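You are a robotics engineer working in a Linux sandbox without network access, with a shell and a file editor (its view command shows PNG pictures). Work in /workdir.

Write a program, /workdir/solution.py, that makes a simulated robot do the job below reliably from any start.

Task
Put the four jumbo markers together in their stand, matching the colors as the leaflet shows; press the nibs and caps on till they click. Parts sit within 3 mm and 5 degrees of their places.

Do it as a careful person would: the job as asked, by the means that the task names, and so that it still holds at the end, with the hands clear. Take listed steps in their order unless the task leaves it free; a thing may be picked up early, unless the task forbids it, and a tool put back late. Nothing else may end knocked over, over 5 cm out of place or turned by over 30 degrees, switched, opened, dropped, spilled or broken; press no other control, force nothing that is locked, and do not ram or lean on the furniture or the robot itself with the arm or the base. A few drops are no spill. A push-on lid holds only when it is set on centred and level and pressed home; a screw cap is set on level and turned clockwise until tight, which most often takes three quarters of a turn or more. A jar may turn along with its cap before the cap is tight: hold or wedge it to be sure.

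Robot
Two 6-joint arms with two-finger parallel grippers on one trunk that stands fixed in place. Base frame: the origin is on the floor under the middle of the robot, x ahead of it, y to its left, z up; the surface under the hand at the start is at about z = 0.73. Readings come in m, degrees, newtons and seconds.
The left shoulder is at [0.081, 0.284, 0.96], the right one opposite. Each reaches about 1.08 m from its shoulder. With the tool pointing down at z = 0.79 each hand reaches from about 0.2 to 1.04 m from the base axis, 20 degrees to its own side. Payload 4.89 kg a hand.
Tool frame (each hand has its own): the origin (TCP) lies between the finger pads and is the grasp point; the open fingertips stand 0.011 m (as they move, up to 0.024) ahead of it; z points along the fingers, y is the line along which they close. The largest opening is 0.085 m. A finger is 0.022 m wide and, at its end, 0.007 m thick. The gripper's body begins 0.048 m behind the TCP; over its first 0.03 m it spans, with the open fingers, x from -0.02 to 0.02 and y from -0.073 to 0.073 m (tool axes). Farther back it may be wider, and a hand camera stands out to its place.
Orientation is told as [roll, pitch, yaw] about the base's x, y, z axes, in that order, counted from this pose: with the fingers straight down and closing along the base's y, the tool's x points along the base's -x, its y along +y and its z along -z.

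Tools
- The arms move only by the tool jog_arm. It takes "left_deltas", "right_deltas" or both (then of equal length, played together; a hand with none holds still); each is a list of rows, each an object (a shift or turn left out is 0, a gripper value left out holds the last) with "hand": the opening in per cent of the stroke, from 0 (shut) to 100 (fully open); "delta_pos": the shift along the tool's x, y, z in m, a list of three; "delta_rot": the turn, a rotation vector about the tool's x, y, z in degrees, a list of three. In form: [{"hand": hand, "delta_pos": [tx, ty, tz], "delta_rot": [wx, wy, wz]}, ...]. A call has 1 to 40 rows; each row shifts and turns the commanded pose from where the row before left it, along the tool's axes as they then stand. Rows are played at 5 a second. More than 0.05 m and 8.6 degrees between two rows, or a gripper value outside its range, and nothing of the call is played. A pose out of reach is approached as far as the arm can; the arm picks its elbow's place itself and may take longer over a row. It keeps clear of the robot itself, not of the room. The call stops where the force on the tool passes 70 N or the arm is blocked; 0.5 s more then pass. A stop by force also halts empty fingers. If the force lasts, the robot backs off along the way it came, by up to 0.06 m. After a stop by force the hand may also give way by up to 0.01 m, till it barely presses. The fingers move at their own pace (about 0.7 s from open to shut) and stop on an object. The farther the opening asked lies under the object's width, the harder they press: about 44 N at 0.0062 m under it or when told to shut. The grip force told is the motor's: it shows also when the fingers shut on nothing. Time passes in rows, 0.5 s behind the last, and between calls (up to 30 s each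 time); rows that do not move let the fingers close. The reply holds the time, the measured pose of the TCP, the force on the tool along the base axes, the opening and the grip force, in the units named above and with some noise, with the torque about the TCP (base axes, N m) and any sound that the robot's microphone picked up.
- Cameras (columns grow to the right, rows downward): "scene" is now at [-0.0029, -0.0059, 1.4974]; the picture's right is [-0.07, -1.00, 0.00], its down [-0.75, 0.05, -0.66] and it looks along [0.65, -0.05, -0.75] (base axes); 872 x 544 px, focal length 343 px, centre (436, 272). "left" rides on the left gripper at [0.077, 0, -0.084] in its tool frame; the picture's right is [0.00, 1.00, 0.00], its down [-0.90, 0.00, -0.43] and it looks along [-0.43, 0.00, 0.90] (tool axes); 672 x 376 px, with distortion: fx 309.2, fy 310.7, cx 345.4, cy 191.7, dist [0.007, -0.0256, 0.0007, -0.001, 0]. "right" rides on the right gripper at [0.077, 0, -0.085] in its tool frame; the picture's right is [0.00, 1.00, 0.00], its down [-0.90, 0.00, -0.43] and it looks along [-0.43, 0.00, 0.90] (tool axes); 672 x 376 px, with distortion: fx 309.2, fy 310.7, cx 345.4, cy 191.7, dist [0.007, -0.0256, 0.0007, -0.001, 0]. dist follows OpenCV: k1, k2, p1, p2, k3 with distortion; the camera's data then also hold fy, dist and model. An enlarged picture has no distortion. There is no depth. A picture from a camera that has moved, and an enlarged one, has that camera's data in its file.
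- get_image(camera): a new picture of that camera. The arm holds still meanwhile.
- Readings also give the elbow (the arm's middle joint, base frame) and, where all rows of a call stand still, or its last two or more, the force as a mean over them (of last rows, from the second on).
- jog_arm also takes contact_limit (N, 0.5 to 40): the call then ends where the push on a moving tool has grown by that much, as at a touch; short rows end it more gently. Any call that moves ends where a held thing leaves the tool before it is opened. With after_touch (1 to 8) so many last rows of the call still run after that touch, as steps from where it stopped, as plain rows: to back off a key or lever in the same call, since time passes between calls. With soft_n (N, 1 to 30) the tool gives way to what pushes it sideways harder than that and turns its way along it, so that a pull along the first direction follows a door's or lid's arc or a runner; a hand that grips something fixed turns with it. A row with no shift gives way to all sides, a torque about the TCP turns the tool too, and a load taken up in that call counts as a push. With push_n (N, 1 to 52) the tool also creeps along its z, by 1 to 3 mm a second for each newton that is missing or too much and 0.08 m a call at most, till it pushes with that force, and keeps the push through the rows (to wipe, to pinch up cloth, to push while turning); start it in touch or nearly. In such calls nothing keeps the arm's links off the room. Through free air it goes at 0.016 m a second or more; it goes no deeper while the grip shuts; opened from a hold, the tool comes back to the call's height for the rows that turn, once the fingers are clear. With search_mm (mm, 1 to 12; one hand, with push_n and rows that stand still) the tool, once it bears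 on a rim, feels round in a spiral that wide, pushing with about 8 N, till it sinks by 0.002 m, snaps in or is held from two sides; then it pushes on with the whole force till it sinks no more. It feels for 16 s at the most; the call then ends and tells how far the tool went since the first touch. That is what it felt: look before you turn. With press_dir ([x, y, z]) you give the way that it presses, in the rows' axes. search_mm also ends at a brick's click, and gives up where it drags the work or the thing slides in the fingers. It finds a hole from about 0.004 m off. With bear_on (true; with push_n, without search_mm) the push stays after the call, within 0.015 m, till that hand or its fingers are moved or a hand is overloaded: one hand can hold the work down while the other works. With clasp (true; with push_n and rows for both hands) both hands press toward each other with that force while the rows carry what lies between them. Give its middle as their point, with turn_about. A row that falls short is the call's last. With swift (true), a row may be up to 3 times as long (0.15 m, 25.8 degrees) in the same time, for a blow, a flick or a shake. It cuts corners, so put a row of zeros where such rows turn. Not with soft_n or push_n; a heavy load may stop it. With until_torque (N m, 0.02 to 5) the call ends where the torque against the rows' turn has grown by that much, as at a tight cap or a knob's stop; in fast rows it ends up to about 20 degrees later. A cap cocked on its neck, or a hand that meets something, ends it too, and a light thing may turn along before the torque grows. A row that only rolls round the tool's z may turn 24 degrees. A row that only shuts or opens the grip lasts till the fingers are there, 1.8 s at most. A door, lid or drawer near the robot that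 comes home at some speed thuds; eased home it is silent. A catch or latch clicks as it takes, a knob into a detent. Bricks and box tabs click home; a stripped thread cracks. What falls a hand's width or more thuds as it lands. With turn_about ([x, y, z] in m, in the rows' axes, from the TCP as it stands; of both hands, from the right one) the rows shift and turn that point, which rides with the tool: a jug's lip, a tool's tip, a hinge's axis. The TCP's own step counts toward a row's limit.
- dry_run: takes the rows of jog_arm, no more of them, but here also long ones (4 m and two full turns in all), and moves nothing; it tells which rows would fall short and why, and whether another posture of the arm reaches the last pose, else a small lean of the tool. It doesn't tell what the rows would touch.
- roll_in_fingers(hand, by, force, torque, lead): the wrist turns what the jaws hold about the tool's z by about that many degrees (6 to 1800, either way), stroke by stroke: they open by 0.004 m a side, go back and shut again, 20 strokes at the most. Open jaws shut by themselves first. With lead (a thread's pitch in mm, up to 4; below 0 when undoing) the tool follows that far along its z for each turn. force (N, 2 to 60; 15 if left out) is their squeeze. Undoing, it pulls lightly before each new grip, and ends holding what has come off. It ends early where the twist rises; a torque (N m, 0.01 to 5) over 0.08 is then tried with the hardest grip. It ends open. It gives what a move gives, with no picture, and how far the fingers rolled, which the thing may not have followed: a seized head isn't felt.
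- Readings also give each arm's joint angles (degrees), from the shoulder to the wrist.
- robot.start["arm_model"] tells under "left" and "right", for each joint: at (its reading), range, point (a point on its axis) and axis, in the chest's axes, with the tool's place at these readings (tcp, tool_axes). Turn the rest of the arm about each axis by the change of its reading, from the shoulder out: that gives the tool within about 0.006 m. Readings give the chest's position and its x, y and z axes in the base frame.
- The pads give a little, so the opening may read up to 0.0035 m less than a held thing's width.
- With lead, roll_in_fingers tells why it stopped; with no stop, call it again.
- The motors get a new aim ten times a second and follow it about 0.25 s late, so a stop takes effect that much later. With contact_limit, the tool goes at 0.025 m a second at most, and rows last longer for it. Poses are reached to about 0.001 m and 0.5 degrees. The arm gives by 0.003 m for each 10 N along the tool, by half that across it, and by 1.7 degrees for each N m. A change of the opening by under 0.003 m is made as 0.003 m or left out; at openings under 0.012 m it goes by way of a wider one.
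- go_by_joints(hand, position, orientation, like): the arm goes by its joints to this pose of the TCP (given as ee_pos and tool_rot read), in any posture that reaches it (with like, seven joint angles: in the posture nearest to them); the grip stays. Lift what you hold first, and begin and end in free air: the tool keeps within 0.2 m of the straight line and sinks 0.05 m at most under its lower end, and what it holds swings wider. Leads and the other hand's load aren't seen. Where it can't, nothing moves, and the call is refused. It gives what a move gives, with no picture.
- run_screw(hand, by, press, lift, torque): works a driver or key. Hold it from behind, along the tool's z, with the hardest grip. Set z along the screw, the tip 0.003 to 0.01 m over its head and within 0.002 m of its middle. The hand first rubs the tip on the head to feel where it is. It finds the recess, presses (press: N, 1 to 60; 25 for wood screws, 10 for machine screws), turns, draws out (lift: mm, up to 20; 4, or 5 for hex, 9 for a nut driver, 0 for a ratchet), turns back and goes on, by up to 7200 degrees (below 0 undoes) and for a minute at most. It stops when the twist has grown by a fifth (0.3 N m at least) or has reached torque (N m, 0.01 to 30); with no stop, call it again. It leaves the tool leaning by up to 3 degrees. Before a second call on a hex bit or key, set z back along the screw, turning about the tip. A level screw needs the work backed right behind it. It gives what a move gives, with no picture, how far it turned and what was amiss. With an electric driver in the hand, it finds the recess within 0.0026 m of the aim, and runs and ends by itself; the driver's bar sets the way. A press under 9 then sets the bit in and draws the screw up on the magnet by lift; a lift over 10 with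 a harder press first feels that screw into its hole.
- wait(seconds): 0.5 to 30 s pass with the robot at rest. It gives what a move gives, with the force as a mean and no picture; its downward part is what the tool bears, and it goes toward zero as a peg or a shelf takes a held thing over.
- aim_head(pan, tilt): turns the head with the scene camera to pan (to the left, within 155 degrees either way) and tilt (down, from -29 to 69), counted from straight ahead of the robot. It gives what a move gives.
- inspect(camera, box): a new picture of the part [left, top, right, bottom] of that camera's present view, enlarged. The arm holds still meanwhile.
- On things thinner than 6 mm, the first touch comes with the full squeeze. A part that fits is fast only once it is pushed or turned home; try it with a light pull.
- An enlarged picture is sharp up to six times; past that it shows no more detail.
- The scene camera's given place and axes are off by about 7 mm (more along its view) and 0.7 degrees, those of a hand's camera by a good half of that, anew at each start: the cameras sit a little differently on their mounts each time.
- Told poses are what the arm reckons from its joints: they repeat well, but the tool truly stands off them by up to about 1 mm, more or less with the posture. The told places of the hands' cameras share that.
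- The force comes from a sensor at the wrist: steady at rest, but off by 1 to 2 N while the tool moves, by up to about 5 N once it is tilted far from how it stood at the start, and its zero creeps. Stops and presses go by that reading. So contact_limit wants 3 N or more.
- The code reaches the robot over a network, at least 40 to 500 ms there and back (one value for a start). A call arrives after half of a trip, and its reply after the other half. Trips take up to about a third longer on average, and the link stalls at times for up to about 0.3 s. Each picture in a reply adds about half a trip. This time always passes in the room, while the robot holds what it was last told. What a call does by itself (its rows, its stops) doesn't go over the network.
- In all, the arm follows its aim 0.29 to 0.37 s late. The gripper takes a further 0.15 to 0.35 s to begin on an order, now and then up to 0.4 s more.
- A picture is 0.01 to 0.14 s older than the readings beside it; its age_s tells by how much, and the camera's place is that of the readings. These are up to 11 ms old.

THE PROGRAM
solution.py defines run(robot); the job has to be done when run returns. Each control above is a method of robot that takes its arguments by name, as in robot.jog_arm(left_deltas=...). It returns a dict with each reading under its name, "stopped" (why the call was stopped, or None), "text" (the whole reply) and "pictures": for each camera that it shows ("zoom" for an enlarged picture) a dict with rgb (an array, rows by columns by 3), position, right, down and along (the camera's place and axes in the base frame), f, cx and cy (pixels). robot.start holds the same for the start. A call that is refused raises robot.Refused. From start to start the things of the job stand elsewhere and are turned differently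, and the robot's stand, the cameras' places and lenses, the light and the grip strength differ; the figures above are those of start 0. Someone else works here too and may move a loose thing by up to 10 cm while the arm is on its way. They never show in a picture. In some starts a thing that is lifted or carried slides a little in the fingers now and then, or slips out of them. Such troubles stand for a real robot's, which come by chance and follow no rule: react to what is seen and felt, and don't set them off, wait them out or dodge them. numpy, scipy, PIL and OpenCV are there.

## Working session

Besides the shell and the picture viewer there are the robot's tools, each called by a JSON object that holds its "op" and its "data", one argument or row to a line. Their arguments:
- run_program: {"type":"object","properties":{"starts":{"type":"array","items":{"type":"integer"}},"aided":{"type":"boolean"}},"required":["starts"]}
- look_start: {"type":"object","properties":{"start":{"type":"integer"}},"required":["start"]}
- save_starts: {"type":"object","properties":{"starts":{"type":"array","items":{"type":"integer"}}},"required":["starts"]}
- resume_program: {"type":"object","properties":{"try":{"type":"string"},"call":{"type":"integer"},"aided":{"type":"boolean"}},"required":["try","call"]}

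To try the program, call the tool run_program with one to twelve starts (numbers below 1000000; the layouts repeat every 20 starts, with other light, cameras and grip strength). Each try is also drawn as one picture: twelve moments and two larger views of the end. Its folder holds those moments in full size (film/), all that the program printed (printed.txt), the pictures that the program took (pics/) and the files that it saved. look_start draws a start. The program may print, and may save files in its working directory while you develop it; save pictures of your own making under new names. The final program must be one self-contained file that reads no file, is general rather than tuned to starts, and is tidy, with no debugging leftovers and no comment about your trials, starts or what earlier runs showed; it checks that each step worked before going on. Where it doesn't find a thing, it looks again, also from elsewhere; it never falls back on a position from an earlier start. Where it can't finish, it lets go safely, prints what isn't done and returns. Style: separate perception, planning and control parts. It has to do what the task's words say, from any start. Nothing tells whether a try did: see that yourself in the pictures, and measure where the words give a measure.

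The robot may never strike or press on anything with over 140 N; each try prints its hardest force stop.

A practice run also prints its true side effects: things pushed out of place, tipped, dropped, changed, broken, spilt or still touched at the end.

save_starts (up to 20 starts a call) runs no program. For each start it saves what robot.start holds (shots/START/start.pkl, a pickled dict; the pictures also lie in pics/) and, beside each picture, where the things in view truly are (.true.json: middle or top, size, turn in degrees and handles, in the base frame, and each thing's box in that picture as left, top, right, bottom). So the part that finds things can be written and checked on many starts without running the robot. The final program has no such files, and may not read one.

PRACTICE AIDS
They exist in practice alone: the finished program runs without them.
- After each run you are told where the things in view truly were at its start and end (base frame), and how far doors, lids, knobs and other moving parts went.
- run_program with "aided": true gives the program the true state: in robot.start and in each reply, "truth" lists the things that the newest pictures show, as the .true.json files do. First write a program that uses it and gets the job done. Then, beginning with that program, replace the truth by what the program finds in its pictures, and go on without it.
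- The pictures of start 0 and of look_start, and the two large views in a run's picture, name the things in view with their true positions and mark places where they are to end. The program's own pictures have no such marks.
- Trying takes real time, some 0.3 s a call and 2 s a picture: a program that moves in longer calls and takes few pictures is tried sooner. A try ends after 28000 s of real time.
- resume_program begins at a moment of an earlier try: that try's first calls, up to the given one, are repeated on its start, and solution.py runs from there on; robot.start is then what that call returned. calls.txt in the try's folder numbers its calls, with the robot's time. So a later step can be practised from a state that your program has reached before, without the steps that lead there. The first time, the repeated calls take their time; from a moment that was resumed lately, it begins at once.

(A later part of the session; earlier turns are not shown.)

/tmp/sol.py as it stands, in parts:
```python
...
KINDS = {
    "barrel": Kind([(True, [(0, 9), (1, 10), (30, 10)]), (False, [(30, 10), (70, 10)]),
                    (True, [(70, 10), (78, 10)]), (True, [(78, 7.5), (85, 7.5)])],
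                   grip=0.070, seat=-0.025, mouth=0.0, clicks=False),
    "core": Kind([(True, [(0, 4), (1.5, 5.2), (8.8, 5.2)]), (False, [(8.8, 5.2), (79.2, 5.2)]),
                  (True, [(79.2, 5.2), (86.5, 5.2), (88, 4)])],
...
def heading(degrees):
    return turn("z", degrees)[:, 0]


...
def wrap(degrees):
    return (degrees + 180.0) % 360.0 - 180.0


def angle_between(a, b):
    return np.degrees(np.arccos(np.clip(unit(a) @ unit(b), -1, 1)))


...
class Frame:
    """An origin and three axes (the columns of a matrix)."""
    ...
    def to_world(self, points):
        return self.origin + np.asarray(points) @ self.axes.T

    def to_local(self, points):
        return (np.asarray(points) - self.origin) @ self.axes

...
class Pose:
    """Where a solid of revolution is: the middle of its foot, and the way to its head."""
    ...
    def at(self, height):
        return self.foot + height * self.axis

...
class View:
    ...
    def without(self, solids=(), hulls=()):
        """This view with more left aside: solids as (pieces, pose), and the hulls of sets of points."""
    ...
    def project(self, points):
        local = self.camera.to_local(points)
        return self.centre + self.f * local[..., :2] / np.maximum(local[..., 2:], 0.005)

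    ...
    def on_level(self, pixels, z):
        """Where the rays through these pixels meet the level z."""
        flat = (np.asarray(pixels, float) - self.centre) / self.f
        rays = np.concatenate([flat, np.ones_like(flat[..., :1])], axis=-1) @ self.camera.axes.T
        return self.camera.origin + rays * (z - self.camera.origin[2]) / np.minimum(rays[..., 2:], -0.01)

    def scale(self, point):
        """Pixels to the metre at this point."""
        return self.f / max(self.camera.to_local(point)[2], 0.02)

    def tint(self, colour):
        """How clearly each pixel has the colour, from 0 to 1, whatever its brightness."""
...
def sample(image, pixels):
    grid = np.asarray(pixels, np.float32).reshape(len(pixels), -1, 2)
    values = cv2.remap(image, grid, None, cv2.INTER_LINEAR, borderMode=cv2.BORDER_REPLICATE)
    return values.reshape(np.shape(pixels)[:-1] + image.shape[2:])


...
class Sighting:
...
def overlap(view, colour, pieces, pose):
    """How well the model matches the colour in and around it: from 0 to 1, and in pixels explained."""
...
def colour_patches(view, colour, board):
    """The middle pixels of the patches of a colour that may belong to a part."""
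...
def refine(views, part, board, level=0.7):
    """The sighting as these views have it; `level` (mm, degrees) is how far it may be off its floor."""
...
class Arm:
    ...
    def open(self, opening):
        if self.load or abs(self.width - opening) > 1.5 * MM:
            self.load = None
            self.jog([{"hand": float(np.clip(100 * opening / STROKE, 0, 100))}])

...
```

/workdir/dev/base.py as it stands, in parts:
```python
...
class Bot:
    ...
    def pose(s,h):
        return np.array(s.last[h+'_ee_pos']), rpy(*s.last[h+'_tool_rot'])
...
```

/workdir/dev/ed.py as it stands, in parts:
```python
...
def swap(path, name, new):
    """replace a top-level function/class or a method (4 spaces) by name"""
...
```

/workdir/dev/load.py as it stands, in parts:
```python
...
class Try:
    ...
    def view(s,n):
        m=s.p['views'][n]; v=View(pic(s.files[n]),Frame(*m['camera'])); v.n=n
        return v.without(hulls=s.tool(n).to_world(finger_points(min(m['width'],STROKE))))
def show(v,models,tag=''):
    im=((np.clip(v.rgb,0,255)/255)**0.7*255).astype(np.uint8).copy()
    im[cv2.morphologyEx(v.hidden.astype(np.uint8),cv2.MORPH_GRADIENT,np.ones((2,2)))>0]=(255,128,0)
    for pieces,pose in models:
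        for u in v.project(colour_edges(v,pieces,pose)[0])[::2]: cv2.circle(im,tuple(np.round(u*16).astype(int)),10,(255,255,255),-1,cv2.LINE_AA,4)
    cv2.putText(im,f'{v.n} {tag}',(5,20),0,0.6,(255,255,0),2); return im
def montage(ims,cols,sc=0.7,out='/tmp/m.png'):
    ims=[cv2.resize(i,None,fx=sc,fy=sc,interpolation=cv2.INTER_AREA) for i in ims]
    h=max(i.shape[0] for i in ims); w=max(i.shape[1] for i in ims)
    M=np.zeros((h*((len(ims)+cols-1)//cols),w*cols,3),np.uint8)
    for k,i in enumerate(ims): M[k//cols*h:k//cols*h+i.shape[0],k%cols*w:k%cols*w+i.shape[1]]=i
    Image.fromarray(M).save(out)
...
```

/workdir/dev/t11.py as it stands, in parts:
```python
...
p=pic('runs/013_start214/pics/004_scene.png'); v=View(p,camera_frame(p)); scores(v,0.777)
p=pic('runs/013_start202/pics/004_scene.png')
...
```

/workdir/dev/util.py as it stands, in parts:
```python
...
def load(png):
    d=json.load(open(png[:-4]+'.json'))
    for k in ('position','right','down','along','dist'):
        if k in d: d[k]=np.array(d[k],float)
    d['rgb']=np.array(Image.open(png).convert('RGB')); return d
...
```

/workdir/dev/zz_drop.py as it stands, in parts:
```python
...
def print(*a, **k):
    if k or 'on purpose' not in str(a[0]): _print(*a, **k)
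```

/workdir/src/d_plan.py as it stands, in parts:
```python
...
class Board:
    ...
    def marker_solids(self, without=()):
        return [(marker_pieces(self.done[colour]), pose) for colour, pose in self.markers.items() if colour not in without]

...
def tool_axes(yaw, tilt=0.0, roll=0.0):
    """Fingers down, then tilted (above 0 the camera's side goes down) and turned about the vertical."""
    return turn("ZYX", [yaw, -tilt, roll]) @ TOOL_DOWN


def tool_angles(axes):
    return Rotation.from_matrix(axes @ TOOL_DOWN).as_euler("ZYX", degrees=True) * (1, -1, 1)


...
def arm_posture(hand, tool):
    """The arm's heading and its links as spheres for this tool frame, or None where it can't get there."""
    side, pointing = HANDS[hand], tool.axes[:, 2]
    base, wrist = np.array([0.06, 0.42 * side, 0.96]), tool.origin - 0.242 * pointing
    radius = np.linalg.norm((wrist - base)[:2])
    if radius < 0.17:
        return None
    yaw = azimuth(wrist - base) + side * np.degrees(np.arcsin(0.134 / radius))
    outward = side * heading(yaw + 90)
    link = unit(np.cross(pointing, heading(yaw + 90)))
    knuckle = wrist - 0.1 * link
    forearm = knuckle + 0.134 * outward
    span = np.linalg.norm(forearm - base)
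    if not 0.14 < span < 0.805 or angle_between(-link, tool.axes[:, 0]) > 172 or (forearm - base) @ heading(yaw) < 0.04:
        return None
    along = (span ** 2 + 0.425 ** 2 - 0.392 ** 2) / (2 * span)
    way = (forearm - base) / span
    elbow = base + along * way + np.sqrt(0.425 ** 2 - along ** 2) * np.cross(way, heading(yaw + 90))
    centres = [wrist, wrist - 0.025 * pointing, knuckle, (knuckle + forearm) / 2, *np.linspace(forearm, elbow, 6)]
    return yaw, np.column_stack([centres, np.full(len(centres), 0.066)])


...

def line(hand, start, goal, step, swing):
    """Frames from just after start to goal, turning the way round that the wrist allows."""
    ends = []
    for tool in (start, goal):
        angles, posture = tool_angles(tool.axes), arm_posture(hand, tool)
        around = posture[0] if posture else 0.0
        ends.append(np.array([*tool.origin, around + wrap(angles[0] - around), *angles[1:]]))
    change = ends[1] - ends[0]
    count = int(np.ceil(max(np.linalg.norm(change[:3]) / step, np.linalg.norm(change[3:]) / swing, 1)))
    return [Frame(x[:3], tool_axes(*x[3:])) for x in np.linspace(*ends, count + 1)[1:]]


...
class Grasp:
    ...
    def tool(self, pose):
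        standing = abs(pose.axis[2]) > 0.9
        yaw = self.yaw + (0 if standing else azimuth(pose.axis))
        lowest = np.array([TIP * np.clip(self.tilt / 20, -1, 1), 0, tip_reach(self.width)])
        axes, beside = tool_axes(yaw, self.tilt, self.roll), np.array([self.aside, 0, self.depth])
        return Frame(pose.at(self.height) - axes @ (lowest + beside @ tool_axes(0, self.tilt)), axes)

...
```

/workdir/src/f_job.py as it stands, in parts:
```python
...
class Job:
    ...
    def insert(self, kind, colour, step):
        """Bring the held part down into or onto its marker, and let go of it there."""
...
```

{"op": "run_program", "data": {
  "starts": [241,247],
  "aided": true
}}

```text
start 241: the program ran to its end; ended at 1476 s after 1004 calls; force stops 0; side effects: none; picture: runs/018_start241/film.png
truly, at the start (base frame, m): pink jumbo barrel middle [0.585, 0.128, 0.789], turned -90.0 degrees; pink ink core middle [0.585, -0.474, 0.791], turned -90.0 degrees; yellow jumbo barrel middle [0.585, 0.016, 0.789], turned -90.0 degrees; yellow ink core middle [0.585, -0.306, 0.791], turned -90.0 degrees; green jumbo barrel middle [0.585, 0.184, 0.789], turned -90.0 degrees; green ink core middle [0.585, -0.418, 0.791], turned -90.0 degrees; blue jumbo barrel middle [0.585, 0.072, 0.789], turned -90.0 degrees; blue ink core middle [0.585, -0.362, 0.791], turned -90.0 degrees; pink jumbo nib middle [0.494, 0.12, 0.757], turned -29.0 degrees; pink jumbo cap middle [0.385, -0.187, 0.757], turned -83.0 degrees; yellow jumbo nib middle [0.377, -0.022, 0.757], turned -77.0 degrees; yellow jumbo cap middle [0.55, -0.564, 0.74], turned 138.0 degrees; green jumbo nib middle [0.539, 0.224, 0.757], turned 123.0 degrees; green jumbo cap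 middle [0.619, -0.55, 0.74], turned 145.0 degrees; blue jumbo nib middle [0.628, 0.207, 0.757], turned 109.0 degrees; blue jumbo cap middle [0.457, -0.555, 0.74], turned 118.0 degrees
truly, at the end (base frame, m): pink jumbo barrel middle [0.664, -0.164, 0.74], turned 1.0 degrees; pink ink core middle [0.585, -0.474, 0.791], turned -90.0 degrees; yellow jumbo barrel middle [0.515, -0.116, 0.794], turned -90.0 degrees; yellow ink core middle [0.557, -0.353, 0.752], turned -177.0 degrees; green jumbo barrel middle [0.52, -0.001, 0.789], turned -93.0 degrees; green ink core middle [0.585, -0.418, 0.791], turned -90.0 degrees; blue jumbo barrel middle [0.514, -0.229, 0.794], turned -90.0 degrees; blue ink core middle [0.514, -0.23, 0.804], turned -90.0 degrees; pink jumbo nib middle [0.495, 0.122, 0.757], turned 61.0 degrees; pink jumbo cap middle [0.388, -0.187, 0.757], turned 8.0 degrees; yellow jumbo nib middle [0.378, -0.021, 0.757], turned 13.0 degrees; yellow jumbo cap middle [0.55, -0.564, 0.74], turned 138.0 degrees; green jumbo nib middle [0.541, 0.225, 0.757], turned 34.0 degrees; green jumbo cap middle [0.619, -0.55, 0.74], turned 145.0 degrees; blue jumbo nib middle [0.63, 0.207, 0.757], turned 20.0 degrees; blue jumbo cap middle [0.457, -0.555, 0.74], turned 118.0 degrees
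green barrel: it is nowhere to be seen
pink barrel: the fingers have no room to take it
green barrel: it is nowhere to be seen
pink barrel: the fingers have no room to take it
green barrel: it is nowhere to be seen
pink barrel: the fingers have no room to take it
green barrel: it is nowhere to be seen
pink barrel: the fingers have no room to take it
green barrel: it is nowhere to be seen
pink barrel: the fingers have no room to take it
green barrel: it is nowhere to be seen
pink barrel: the fingers have no room to take it
green barrel: it is nowhere to be seen
yellow core: it is nowhere to be seen
yellow core: it is nowhere to be seen
yellow core: it is nowhere to be seen
yellow core: it is nowhere to be seen
yellow core: it is nowhere to be seen
yellow core: it is nowhere to be seen
yellow core: it is nowhere to be seen
Not done: pink barrel, green barrel, pink core, yellow core, green core, pink nib, yellow nib, green nib, blue nib, pink cap, yellow cap, green cap, blue cap.

start 247: the program ran to its end; ended at 2926 s after 1834 calls; force stops 0; side effects: none; picture: runs/018_start247/film.png
truly, at the start (base frame, m): pink jumbo barrel middle [0.685, 0.328, 0.789], turned -90.0 degrees; pink ink core middle [0.685, -0.274, 0.791], turned -90.0 degrees; yellow jumbo barrel middle [0.685, 0.216, 0.789], turned -90.0 degrees; yellow ink core middle [0.685, -0.106, 0.791], turned -90.0 degrees; green jumbo barrel middle [0.685, 0.384, 0.789], turned -90.0 degrees; green ink core middle [0.685, -0.218, 0.791], turned -90.0 degrees; blue jumbo barrel middle [0.685, 0.272, 0.789], turned -90.0 degrees; blue ink core middle [0.685, -0.162, 0.791], turned -90.0 degrees; pink jumbo nib middle [0.644, 0.377, 0.757], turned 88.0 degrees; pink jumbo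 cap middle [0.514, 0.179, 0.757], turned 159.0 degrees; yellow jumbo nib middle [0.469, 0.352, 0.757], turned 7.0 degrees; yellow jumbo cap middle [0.494, -0.269, 0.757], turned -56.0 degrees; green jumbo nib middle [0.538, 0.463, 0.74], turned 119.0 degrees; green jumbo cap middle [0.622, -0.235, 0.757], turned 72.0 degrees; blue jumbo nib middle [0.533, 0.286, 0.757], turned 40.0 degrees; blue jumbo cap middle [0.701, -0.371, 0.74], turned 113.0 degrees
truly, at the end (base frame, m): pink jumbo barrel middle [0.614, 0.139, 0.794], turned 129.0 degrees; pink ink core middle [0.614, 0.139, 0.804], turned 171.0 degrees; yellow jumbo barrel middle [0.614, 0.082, 0.794], turned -90.0 degrees; yellow ink core middle [0.663, 0.043, 0.752], turned -171.0 degrees; green jumbo barrel middle [0.614, 0.027, 0.794], turned 59.0 degrees; green ink core middle [0.614, 0.027, 0.804], turned -90.0 degrees; blue jumbo barrel middle [0.615, -0.029, 0.794], turned -91.0 degrees; blue ink core middle [0.615, -0.03, 0.804], turned -118.0 degrees; pink jumbo nib middle [0.646, 0.377, 0.757], turned -2.0 degrees; pink jumbo cap middle [0.514, 0.181, 0.757], turned 70.0 degrees; yellow jumbo nib middle [0.468, 0.354, 0.757], turned 97.0 degrees; yellow jumbo cap middle [0.495, -0.268, 0.757], turned 32.0 degrees; green jumbo nib middle [0.521, 0.53, 0.74], turned 113.0 degrees; green jumbo cap middle [0.621, -0.143, 0.757], turned -127.0 degrees; blue jumbo nib middle [0.534, 0.285, 0.757], turned -49.0 degrees; blue jumbo cap middle [0.701, -0.371, 0.74], turned 113.0 degrees
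yellow core: it couldn't be brought into the open
pink core: it couldn't be brought into the open
yellow core: it couldn't be brought into the open
pink core: it couldn't be brought into the open
yellow core: it couldn't be brought into the open
pink core: it couldn't be brought into the open
yellow core: it couldn't be brought into the open
pink core: it couldn't be brought into the open
yellow core: it couldn't be brought into the open
pink core: stopped in row 9 (right hand): the arm was blocked; the commanded pose is now the measured one
yellow core: it couldn't be brought into the open
yellow core: it couldn't be brought into the open
Not done: yellow core, pink nib, yellow nib, green nib, blue nib, pink cap, yellow cap, green cap, blue cap.
```

```bash
cd /workdir; grep -E "MESS|orient|roll|pick [lr]|SETBACK|laid" runs/018_start241/log.txt | grep -v purpose | cut -c1-135 | awk '!s[substr($0,13,60)]++' | head -40; echo; grep -E "MESS|orient|roll|pick [lr]|SETBACK|laid" runs/018_start247/log.txt | grep -v purpose | sed 's/ roll 0.0//; s/roll 0$//' | cut -c1-125 | head -75
```

```text
  59.8 #46    pick left w 20 play 14 h 70 yaw 0 tilt 0 roll 0.0
  74.5 #55   MESS barrel pink drop 0.048 0.007
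 143.4 #105  MESS barrel green drop 0.008 0.142
 209.2 #157   orient pink barrel [ 51.    1.8 -19.6] az -72 lean 90.0 0.90 err [-0.3  0.2 -0.2] tilt 90 
 220.1 #162   pick right w 20 play 14 h 70 yaw 6 tilt -35 roll 0.0
 244.0 #174  MESS barrel pink groove 0.147 -0.021
 315.9 #226  SETBACK it is nowhere to be seen
 339.0 #241   orient pink barrel [150.9 -62.  -36.9] az 92 lean 89.6 0.89 err [ 0.1  0.5 -0.1] tilt 90 
 339.0 #241   roll_out [150.9 -62.  -36.9] az 92 lean 89.6
 339.0 #241   rolled False
 339.0 #241  SETBACK the fingers have no room to take it
 441.2 #305   orient pink barrel [150.9 -61.9 -36.6] az 92 lean 89.6 0.88 err [0.2 0.7 0.1] tilt 90 
 441.2 #305   roll_out [150.9 -61.9 -36.6] az 92 lean 89.6
 544.7 #369   orient pink barrel [150.9 -61.9 -37. ] az 92 lean 89.5 0.88 err [ 0.2  0.7 -0.2] tilt 90 
 544.7 #369   roll_out [150.9 -61.9 -37. ] az 92 lean 89.5
 646.6 #433   orient pink barrel [151.  -61.9 -36.6] az 92 lean 89.7 0.89 err [0.3 0.7 0.1] tilt 90 
 646.6 #433   roll_out [151.  -61.9 -36.6] az 92 lean 89.7
 748.8 #497   orient pink barrel [150.9 -62.1 -36.3] az 92 lean 89.8 0.85 err [0.2 0.4 0.2] tilt 90 
 748.8 #497   roll_out [150.9 -62.1 -36.3] az 92 lean 89.8
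 851.9 #561   orient pink barrel [150.9 -62.1 -36.6] az 92 lean 89.8 0.86 err [ 0.2  0.5 -0.1] tilt 90 
 851.9 #561   roll_out [150.9 -62.1 -36.6] az 92 lean 89.8
 942.3 #616   pick right w 10 play 14 h 80 yaw 0 tilt 0 roll 0.0
 955.5 #625  MESS core yellow drop 0.038 -0.155

  53.3 #41    pick left w 20 play 14 h 70 yaw 0 tilt 0
  66.6 #50   MESS barrel pink drop 0.036 0.089
  75.9 #56    pick left w 20 play 14 h 70 yaw 0 tilt 0
 122.5 #93    pick left w 20 play 14 h 70 yaw 0 tilt 0
 135.5 #102  MESS barrel green drop -0.007 0.103
 144.8 #108   pick left w 20 play 14 h 70 yaw 0 tilt 0
 200.9 #154   orient pink barrel [ 51.   84.1 -19.4] az -1 lean 89.8 0.93 err [-0.9 -0.1 -0.3] tilt 90 
 206.1 #157   pick left w 20 play 14 h 70 yaw 0 tilt -28
 220.3 #167  MESS barrel pink matside -0.08 0.382
 241.3 #183   orient green barrel [-10.4 120.6 -19.5] az 53 lean 89.6 0.84 err [-0.5 -0.1 -0.3] tilt 90 
 246.3 #186   pick left w 20 play 14 h 40 yaw 0 tilt 0 
 278.4 #205   laid down
 290.1 #212   orient green barrel [-125.1   41.5  -19.5] az -89 lean 89.8 0.88 err [ 0.6 -0.2 -0.5] tilt 90 
 300.5 #217   pick right w 20 play 14 h 70 yaw 0 tilt -45
 321.2 #229  MESS barrel green matnear -0.197 -0.272
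 357.1 #256   orient pink barrel [-122.   405.7  -36.5] az 1 lean 89.7 0.88 err [-0.3 -0.5 -0.4] tilt 90 
 362.9 #259   pick left w 20 play 14 h 70 yaw 0 tilt -45
 417.9 #304   orient green barrel [-215.8 -315.3  -36.1] az 92 lean 90.1 0.82 err [ 0.2 -0.5 -0.3] tilt 90 
 423.6 #307   pick right w 20 play 14 h 70 yaw 0 tilt -28
 473.4 #344   pick right w 10 play 14 h 80 yaw 0 tilt 0
 485.9 #353  MESS core pink drop 0.002 -0.173
 495.2 #359   pick right w 10 play 14 h 80 yaw 0 tilt 0
 507.8 #368  MESS core yellow drop 0.055 -0.066
 517.1 #374   pick right w 10 play 14 h 80 yaw 0 tilt 0
 561.2 #405   pick right w 10 play 14 h 80 yaw 0 tilt 0
 615.7 #449   orient pink core [ -66.7 -133.7  -23.9] az -51 lean 90.0 1.00 err [ 0.4 -0.   0.1] tilt 90 
 624.3 #452   pick right w 10 play 14 h 80 yaw 0 tilt -45
 641.1 #464  MESS core pink matside -0.08 -0.377
 672.2 #488   orient yellow core [ 55.2 -56.5 -23.7] az 99 lean 89.8 0.91 err [ 0.3 -0.5  0.3] tilt 90 
 672.2 #488   roll_out [ 55.2 -56.5 -23.7] az 99 lean 89.8
 706.4 #507   rolled True
 715.1 #514   orient yellow core [ 41.   30.5 -24.1] az -81 lean 90.0 0.90 err [-0.1 -0.4 -0.1] tilt 90 
 715.1 #514   roll_out [ 41.   30.5 -24.1] az -81 lean 90.0
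 749.2 #533   rolled True
 758.8 #540   orient yellow core [ 54.8 -56.6 -24.1] az 99 lean 89.9 0.98 err [-0.   0.5 -0.1] tilt 90 
 758.8 #540   roll_out [ 54.8 -56.6 -24.1] az 99 lean 89.9
 778.6 #551   rolled True
 787.3 #558   orient yellow core [ 54.3 -56.5 -24.1] az 99 lean 90.0 0.98 err [-0.3  0.6 -0.2] tilt 90 
 787.3 #558   roll_out [ 54.3 -56.5 -24.1] az 99 lean 90.0
 815.5 #573   rolled True
 815.5 #573  SETBACK it couldn't be brought into the open
 836.1 #587   orient pink core [ -32.2 -376.   -41. ] az 180 lean 90.0 1.00 err [ 0.5  0.2 -0.1] tilt 90 
 836.1 #587   roll_out [ -32.2 -376.   -41. ] az 180 lean 90.0
 889.7 #616   rolled True
 899.6 #623   orient pink core [ -32.6 -376.3  -40.9] az 180 lean 90.0 0.80 err [ 0.2 -0.1  0. ] tilt 90 
 899.6 #623   roll_out [ -32.6 -376.3  -40.9] az 180 lean 90.0
 950.9 #652   rolled True
 960.8 #659   orient pink core [ -32.7 -376.4  -40.8] az 180 lean 90.0 0.80 err [ 0.  -0.2  0.1] tilt 90 
 960.8 #659   roll_out [ -32.7 -376.4  -40.8] az 180 lean 90.0
1012.0 #688   rolled True
1021.9 #695   orient pink core [ -32.5 -376.4  -40.8] az 180 lean 90.0 0.72 err [ 0.2 -0.1  0.1] tilt 90 
1021.9 #695   roll_out [ -32.5 -376.4  -40.8] az 180 lean 90.0
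1072.7 #724   rolled True
1072.7 #724  SETBACK it couldn't be brought into the open
1098.1 #743   orient yellow core [ 41.4  30.3 -23.8] az -81 lean 90.1 0.85 err [0.3 0.4 0. ] tilt 90 
1098.1 #743   roll_out [ 41.4  30.3 -23.8] az -81 lean 90.1
1126.8 #760   rolled True
1136.3 #767   orient yellow core [ 41.1  30.5 -23.8] az -81 lean 90.1 0.99 err [ 0.  -0.4  0.1] tilt 90 
1136.3 #767   roll_out [ 41.1  30.5 -23.8] az -81 lean 90.1
1165.1 #784   rolled True
1174.8 #791   orient yellow core [ 41.2  30.4 -24. ] az -81 lean 90.1 0.98 err [ 0.2 -0.5 -0.1] tilt 90 
1174.8 #791   roll_out [ 41.2  30.4 -24. ] az -81 lean 90.1
1204.1 #808   rolled True
1213.6 #815   orient yellow core [ 54.8 -56.6 -24. ] az 99 lean 89.9 0.99 err [ 0.  -0.6 -0.1] tilt 90 
1213.6 #815   roll_out [ 54.8 -56.6 -24. ] az 99 lean 89.9
1233.5 #826   rolled True
1233.5 #826  SETBACK it couldn't be brought into the open
1249.9 #840   orient pink core [ -32.  -376.3  -41.1] az 180 lean 90.0 0.99 err [ 0.8 -0.  -0.2] tilt 90 
1249.9 #840   roll_out [ -32.  -376.3  -41.1] az 180 lean 90.0
1298.8 #865   rolled True
1308.9 #872   orient pink core [ -32.6 -378.2  -41.1] az -180 lean 89.9 0.82 err [ 0.1 -0.  -0.1] tilt 90 
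1308.9 #872   roll_out [ -32.6 -378.2  -41.1] az -180 lean 89.9
1360.3 #901   rolled True
1370.0 #908   orient pink core [ -32.4 -378.3  -40.5] az 180 lean 90.0 0.79 err [ 0.3 -0.   0.4] tilt 90 
1370.0 #908   roll_out [ -32.4 -378.3  -40.5] az 180 lean 90.0
```

```bash
cd /workdir; f=runs/018_start247/log.txt; awk '$1>=672 && $1<=707' $f | grep -v seen | cut -c1-130 | cut -d'#' -f2 | sed 's/\[-*[0-9. -]*\] F/F/' | head -24; awk '$1>=836 && $1<=890' $f | grep -v seen| cut -c1-130 | cut -d'#' -f2 | sed 's/\[-*[0-9. -]*\] F/F/' | head -32
```

```text
488   orient yellow core [ 55.2 -56.5 -23.7] az 99 lean 89.8 0.91 err [ 0.3 -0.5  0.3] tilt 90 
488   roll_out [ 55.2 -56.5 -23.7] az 99 lean 89.8
490      l [-251.5  362.9  424. ] F [-0.6  0.9 -0.6] w 85.2 []  []
490  noway
492      r [ 54.9 -12.2  51.4] F [ 0.1 -0.5  0.6] w 85.2 []  []
493      r [ 54.9 -12.5  51.5] F [ 0.  -0.6  1. ] w 50.1 []  []
494   refine 494 [ 55.  -56.  -24.5] az 99 lean 89.6 moved [ 0.2  0.6 -0.5] 1.00 err [ 0.3  0.1 -0.3] tilt 90
495      r [ 55.7 -11.5   7.5] F [ 0.1 -0.3  0.4] w 50.1 []  []
496      r [ 55.7 -11.5   7.6] F [ 0.  -0.8  0.5] w 50.1 []  []
497      r [ 55.  -11.4   7. ] F [-0.2 -0.9  0.7] w 50.1 []  []
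498      r [ 56.2 -11.    1.6] F [0.3 0.1 1.1] w 50.1 ['contac'] stopped in row 9 (right hand): touch by 
499      r [ 61.  -10.8   1.5] F [ 0.  -0.3  0.2] w 50.1 []  []
500      r [ 60.7 -10.7   8.4] F [ 0.  -0.7  0. ] w 50.1 []  []
501      r [ 55.3 -11.2   7.5] F [ 0.  -0.8  0.1] w 50.1 []  []
502      r [ 54.9 -11.4   7.2] F [ 0.2 -0.4  0.5] w 50.1 []  []
503      r [ 56.1 -11.4   6.8] F [ 0.2 -0.8  0.1] w 50.1 []  []
504      r [ 55.4 -11.3   1.6] F [ 0.2 -0.4  1.1] w 50.1 ['contac'] stopped in row 10 (right hand): touch
505      r [62.6 -9.5  1.8] F [-0.2 -0.8  0.7] w 50.1 []  []
506      r [63.4 -9.6  7.9] F [-0.4 -0.4  0. ] w 50.1 []  []
507      r [ 63.4 -10.2  58.8] F [-0.3 -0.3  0.2] w 50.1 []  []
507   rolled True
587   orient pink core [ -32.2 -376.   -41. ] az 180 lean 90.0 1.00 err [ 0.5  0.2 -0.1] tilt 90 
587   roll_out [ -32.2 -376.   -41. ] az 180 lean 90.0
589      r [ -75.6 -382.8   34.4] F [-0.8 -0.4  0. ] w 85.2 []  []
590      r [ -75.6 -382.8   34.4] F [-0.9 -0.5 -0.2] w 50.1 []  []
591   refine 591 [ -32.4 -376.1  -41.1] az -180 lean 90.0 moved [-0.2 -0.1 -0.1] 0.53 err [ 0.3  0.1 -0.2] tilt 90
592      r [ -76.4 -383.6   -9.3] F [-0.3 -0.7  0.6] w 50.1 []  []
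593      r [ -76.5 -383.5   -9.2] F [-0.8 -0.8  0.6] w 50.1 []  []
594      r [ -76.6 -382.5  -10.2] F [-0.4 -0.4  0.3] w 50.1 []  []
595      r [ -76.4 -383.2  -15.3] F [-0.4 -0.6  1.2] w 50.1 ['contac'] stopped in row 9 (right hand): 
596      r [ -75.9 -387.5  -15. ] F [-0.4 -0.3  0. ] w 50.1 []  []
597      r [ -75.9 -387.4   -8.5] F [-0.2 -0.6 -0.5] w 50.1 []  []
598      r [ -77.1 -384.    -9.7] F [ 0.  -1.  -0.2] w 50.1 []  []
599      r [ -76.2 -383.1   -9.6] F [ 0.2 -0.7 -0.2] w 50.1 []  []
600      r [ -76.2 -383.1   -9.5] F [ 0.3 -0.8 -0.1] w 50.1 []  []
601      r [ -76.1 -383.   -15.3] F [-0.3 -0.7  0.6] w 50.1 ['contac'] stopped in row 9 (right hand): 
602      r [ -76.4 -391.5  -15.1] F [-0.5 -0.3 -0.4] w 50.1 []  []
603      r [ -76.5 -391.7   -8.4] F [ 0.  -0.2 -0.7] w 50.1 []  []
604      r [ -76.1 -383.5   -9.5] F [ 0.2 -1.   0.3] w 50.1 []  []
605      r [ -76.1 -383.5   -9.4] F [-0.2 -0.6 -0.2] w 50.1 []  []
606      r [ -76.3 -382.6  -10.4] F [-0.2 -1.2 -0.2] w 50.1 []  []
607      r [ -76.6 -383.3  -15.3] F [-0.7 -0.7  0.6] w 50.1 ['contac'] stopped in row 9 (right hand): 
608      r [ -76.4 -401.4  -15. ] F [-0.4  0.  -0.5] w 50.1 []  []
609      r [ -76.1 -401.6   -8.5] F [-0.2 -0.1 -0.4] w 50.1 []  []
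610      r [ -77.2 -383.1   -9.5] F [-0.1 -1.   0.1] w 50.1 []  []
611      r [ -76.6 -382.8   -9.6] F [-0.1  0.   0.6] w 50.1 []  []
612      r [ -76.6 -382.9   -9.6] F [-0.1  0.2  0. ] w 50.1 []  []
613      r [ -76.3 -382.7  -15.3] F [-0.1  0.1  1.8] w 50.1 ['contac'] stopped in row 9 (right hand): 
614      r [ -76.3 -396.7  -15. ] F [-0.1 -0.1  0.2] w 50.1 []  []
615      r [ -76.  -396.7   -8.6] F [-0.5  0.1 -0.4] w 50.1 []  []
616      r [ -76.4 -396.7   41.7] F [ 0.3 -0.5 -0.2] w 50.1 []  []
616   rolled True
```

```bash
cd /workdir; f=runs/018_start247/log.txt; grep -B7 -A6 "SETBACK stopped" $f | cut -c1-170; grep -A14 "MESS core yellow" runs/018_start241/log.txt | grep -E "seen|wrong" | cut -c1-120 | head -3; grep -A14 "== yellow core 1" runs/018_start241/log.txt | cut -c1-100 | head -9; ls runs/018_start241/o_0[67]*seen* | tr '\n' ' '
```

```text
2458.7 #1542  seating 1539 [-0.6 84.   0.6] lean [-0.2  0.3] proud None true (-69.0, 90)
2467.5 #1548  seen 1545 pco 0.94
2467.5 #1548  seen 1548 pco 0.97
2467.5 #1548  orient pink core [ -32.  -394.5  -41.1] az -180 lean 90.0 0.97 err [ 0.8 -0.4 -0.1] tilt 90 
2474.1 #1551  pick right w 10 play 6 h 80 yaw 0 tilt -45 roll 0.0
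2474.1 #1552  refine 1552 [ -32.1 -395.7  -40.9] az 179 lean 90.0 moved [-0.1  0.1  0.2] 1.00 err [ 0.7 -0.9  0. ] tilt 90
2476.5 #1553     r [-122.  -392.9   22.2] [-127.2  -45.1    0.2] F [0.4 0.1 0. ] w 15.6 [] stopped in row 9 (right hand): the arm was blocked; the commanded pose ['the ri
2476.5 #1553 SETBACK stopped in row 9 (right hand): the arm was blocked; the commanded pose is now the measured one
2479.2 #1554     r [-122.2 -392.8   61.6] [-127.4  -45.     0.1] F [ 0.5 -0.5 -1. ] w 15.6 ['contac']  ['the right forearm leant on something, up to 10 N', 'stops so far:
2479.2 #1554 == yellow core 6
2484.4 #1556     r [-21.3 -55.4 130.2] [-0.1 29.6  0.1] F [-0.1  0.4 -1.2] w 15.6 []  ['stops so far: 1']
2486.1 #1557     r [-21.3 -55.5 130.2] [-0.2 29.6  0.1] F [ 0.2  0.2 -1.2] w 85.2 []  ['stops so far: 1']
2488.1 #1560     r [-23.6 112.9 128.9] [ 0.3 30.2  0.3] F [ 0.   0.3 -1. ] w 85.2 []  ['stops so far: 1']
2488.1 #1561  seating 1558 [-0.7 27.6  0.5] lean [ 0.1 -0.3] proud None true (-52.0, 90)
1005.5 #659  == yellow core 1
1009.9 #665   seating 662 [ 0.9 27.8 -0.2] lean [-0.4  0.3] proud None true (-52.0, 90)
1013.5 #668   seen 668 pca 1.00; pco 0.93; yca 1.00; gco 0.96; bca 0.92
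1016.7 #671   seen 671 pca 1.00; pco 0.94; yca 1.00; yni 0.63; gca 0.98; gni 0.56; bca 1.00
1016.7 #671     !! wrong nib yellow [-137.2  126.8  -20.1] az 103 lean 90.1 err [-6.  26.7 -0.6] til
1016.7 #671     !! wrong nib green [ 22.1 173.   18. ] az -174 lean 179.9 err [  -4.6 -196.1   13.5]
1023.5 #676   seen 676 pca 0.97; pni 0.95; yni 0.97; gni 0.92; gca 0.53; bni 0.93
1023.5 #676     !! wrong cap green [ 13.8 125.1 -30. ] az 127 lean 0.5 err [-90.9 531.   23.4] tilt 
1027.0 #679   seen 679 pca 1.00; pni 0.95; yni 0.86; gni 0.96; gca 0.54
runs/018_start241/o_0601_seen.jpg runs/018_start241/o_0604_seen.jpg runs/018_start241/o_0607_seen.jpg runs/018_start241/o_0610_seen.jpg runs/018_start241/o_0668_seen.jpg runs/018_start241/o_0671_seen.jpg runs/018_start241/o_0676_seen.jpg runs/018_start241/o_0679_seen.jpg runs/018_start241/o_0684_seen.jpg runs/018_start241/o_0687_seen.jpg runs/018_start241/o_0690_seen.jpg runs/018_start241/o_0693_seen.jpg runs/018_start241/o_0698_seen.jpg runs/018_start241/o_0701_seen.jpg runs/018_start241/o_0704_seen.jpg runs/018_start241/o_0707_seen.jpg runs/018_start241/o_0717_seen.jpg runs/018_start241/o_0720_seen.jpg runs/018_start241/o_0725_seen.jpg runs/018_start241/o_0728_seen.jpg runs/018_start241/o_0733_seen.jpg runs/018_start241/o_0736_seen.jpg runs/018_start241/o_0739_seen.jpg runs/018_start241/o_0742_seen.jpg runs/018_start241/o_0747_seen.jpg runs/018_start241/o_0750_seen.jpg runs/018_start241/o_0753_seen.jpg runs/018_start241/o_0756_seen.jpg runs/018_start241/o_0766_seen.jpg runs/018_start241/o_0769_seen.jpg runs/018_start241/o_0774_seen.jpg runs/018_start241/o_0777_seen.jpg runs/018_start241/o_0782_seen.jpg runs/018_start241/o_0785_seen.jpg runs/018_start241/o_0788_seen.jpg runs/018_start241/o_0791_seen.jpg runs/018_start241/o_0796_seen.jpg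 runs/018_start241/o_0799_seen.jpg 
```

```bash
cd /workdir; cat > dev/t25.py <<'E'
from load import *
T=Try('runs/018_start241'); ims=[]
for n in (668,671,676):
    ims.append(show(T.view(n),[]))
im=np.array(Image.open(sorted(glob.glob('runs/018_start247/pics/*_scene.png'))[-1]).convert('RGB'))[:376+100:,200:872][100:]; ims.append(im)
montage(ims,2,0.9)
b=Try('runs/018_start247').board; t=Frame(b.frame.to_world([-0.122,-0.3929,0.0222]),tool_axes(-127.2,-45.1)); print(t.origin*1000); y,S=arm_posture('right',t); print(y,S[:,:3]*1000)
E
python dev/t25.py; sed -n 1553p runs/018_start247/calls.txt | cut -c1-200; grep -n "#1553" runs/018_start247/log.txt | cut -c150-330
```

```text
[ 494.8 -338.1  798.1]
-32.90173690255294 [[ 391.2 -474.6  969. ]
 [ 380.4 -488.8  986.6]
 [ 307.4 -420.5  961.5]
 [ 271.  -476.7  961.5]
 [ 234.6 -533.   961.5]
 [ 227.6 -528.4 1039.4]
 [ 220.6 -523.9 1117.4]
 [ 213.5 -519.3 1195.3]
 [ 206.5 -514.8 1273.3]
 [ 199.4 -510.2 1351.2]]
1553 2476.5 s jog_arm
he commanded pose ['the right forearm leant on something, up to 46 N', 'stops so far: 1']
```

View /tmp/m.png

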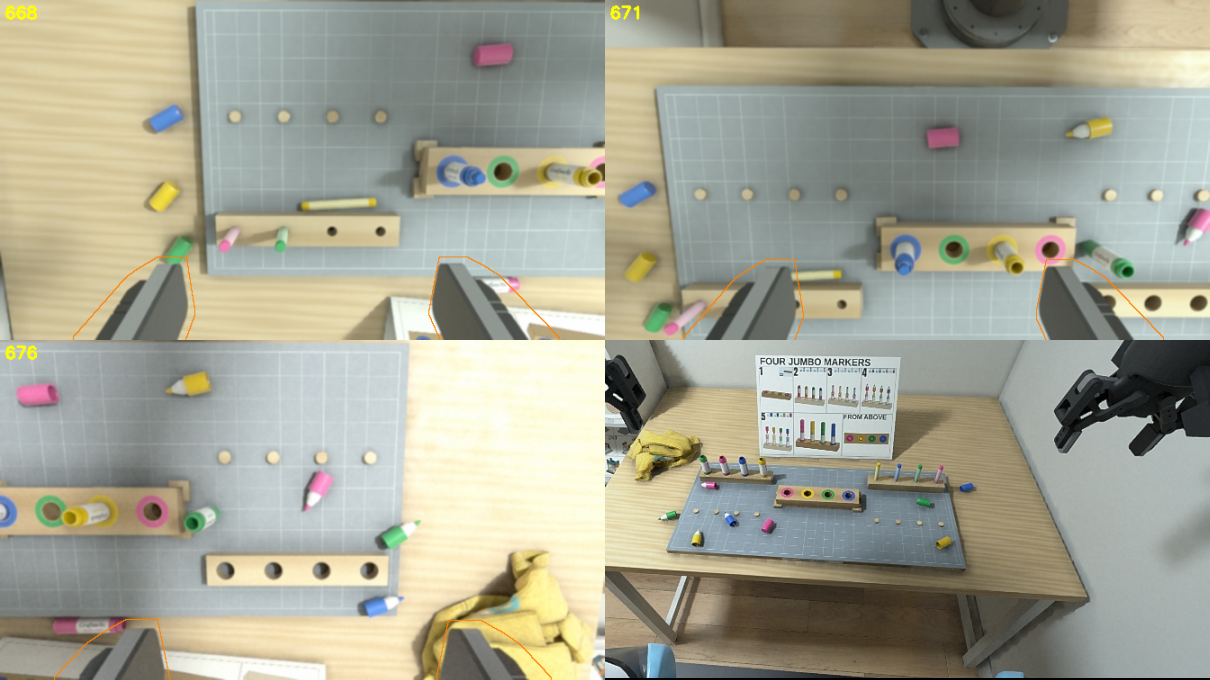

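```bash
cd /workdir; cat > /tmp/e.py <<'E'
import sys; sys.path.insert(0,'/workdir/dev'); from ed import *
sub('d_plan.py','''    """The arm's heading and its links as spheres for this tool frame, or None where it can't get there."""''','''    """The yaw that the arm's joints add up to, and its links as spheres; None where it can't get there."""''')
sub('d_plan.py','''    if not 0.14 < span < 0.805 or angle_between(-link, tool.axes[:, 0]) > 172 or (forearm - base) @ heading(yaw) < 0.04:
''','''    twist = np.degrees(np.arctan2(-link @ tool.axes[:, 1], -link @ tool.axes[:, 0]))
    if not 0.14 < span < 0.805 or abs(twist) > 172 or (forearm - base) @ heading(yaw) < 0.04:
''')
sub('d_plan.py','    return yaw, np.column_stack','    return yaw + twist, np.column_stack')
swap('d_plan.py','line','''
def line(hand, start, goal, step, swing):
    """Frames from just after start to goal; a wide turn goes the way round that the wrist allows."""
    first, last = (np.array([*tool.origin, *tool_angles(tool.axes)]) for tool in (start, goal))
    change, postures = last - first, [arm_posture(hand, tool) for tool in (start, goal)]
    joints = postures[1][0] - postures[0][0] if all(postures) and abs(wrap(change[3])) > 10 else 0.0
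    change[3] = joints + wrap(change[3] - joints)
    count = int(np.ceil(max(np.linalg.norm(change[:3]) / step, np.linalg.norm(change[3:]) / swing, 1)))
    return [Frame(x[:3], tool_axes(*x[3:])) for x in np.linspace(first, first + change, count + 1)[1:]]
''')
E
python /tmp/e.py; cat > dev/t26.py <<'E'
from load import *
s=pickle.load(open('shots/0/start.pkl','rb')); print([ (j['at'],j['range']) for j in s['arm_model']['right']['joints']] if 'joints' in s['arm_model']['right'] else s['arm_model']['right'])
b=Try('runs/018_start247').board
for yaw in (0,60,150,175,-175,-150,-60):
    print(yaw,[ (lambda p:None if p is None else round(p[0]))(arm_posture('right',Frame(b.frame.to_world([-0.122,-0.3929,0.0222]),tool_axes(yaw,t)))) for t in (0,-45,45)],end='; ')
T=Try('runs/018_start241'); b=T.board; b.done.update(blue=2,yellow=1); v=T.view(668).without(b.marker_solids()); k=KINDS['core']
print()
for px in colour_patches(v,'yellow',b): print('patch',b.frame.to_local(v.on_level(px,0.752))*1000)
ax=heading(-87); true=Pose(np.array([0.557,-0.353,0.7522])-ax*0.044,ax); g=refine([v],Sighting('core','yellow',true,0),b); print(g.share,overlap(v,'yellow',k.pieces,g.pose),sample(v.tint('yellow'),v.project(g.pose.at(np.array([[.004],[.02],[.044],[.07],[.084]]))))*10, v.scale(true.foot))
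n,_,st,mid=cv2.connectedComponentsWithStats((v.tint('yellow')>0.5).astype(np.uint8)); print([(int(a),m.round().tolist()) for a,m in zip(st[1:,4],mid[1:]) if a>5])
E
python dev/t26.py
```

```text
{'at': [6.66, 17.75, 0.0, 79.7, 97.45, 90.05, 6.62], 'range': [[-170.0, 170.0], [-95.0, 112.0], [0.0, 0.0], [2.0, 164.0], [-66.0, 273.0], [-170.0, 170.0], [-175.0, 175.0]], 'point': [[0.06, -0.42, 0.0], [0.044, -0.2829, 0.0], [0.044, -0.2829, 0.0], [0.1879, -0.398, 0.4048], [0.5739, -0.353, 0.354], [0.5592, -0.2268, 0.354], [0.6586, -0.2153, 0.254]], 'axis': [[0.0, 0.0, 1.0], [-0.116, 0.9933, 0.0], [0.0, 0.0, 0.0], [-0.116, 0.9933, 0.0], [0.116, -0.9933, 0.0], [-0.9933, -0.116, 0.0], [0.0001, -0.0009, -1.0]], 'slides': [False, False, False, False, False, False, False], 'tcp': [0.6586, -0.2154, 0.1119], 'tool_axes': [[-1.0, -0.0007, -0.0001], [-0.0007, 1.0, -0.0009], [0.0001, -0.0009, -1.0]]}
0 [0, -1, -3]; 60 [60, 50, 61]; 150 [150, 159, 155]; 175 [None, None, None]; -175 [-175, -181, None]; -150 [-150, -159, -157]; -60 [-60, -51, -54]; 
patch [  33.4 -413.2  -24.4]
patch [  42.1 -205.8  -24.4]
0.9302325581395349 (np.float32(0.52585614), np.float32(87.9216)) [10.   5.7  5.7  5.8 10. ] 927.5957983602908
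[(509, [609.0, 191.0]), (70, [559.0, 191.0]), (491, [651.0, 196.0]), (8, [572.0, 202.0]), (729, [182.0, 218.0]), (670, [376.0, 227.0]), (44, [203.0, 264.0]), (8, [186.0, 278.0]), (6, [182.0, 288.0])]
```

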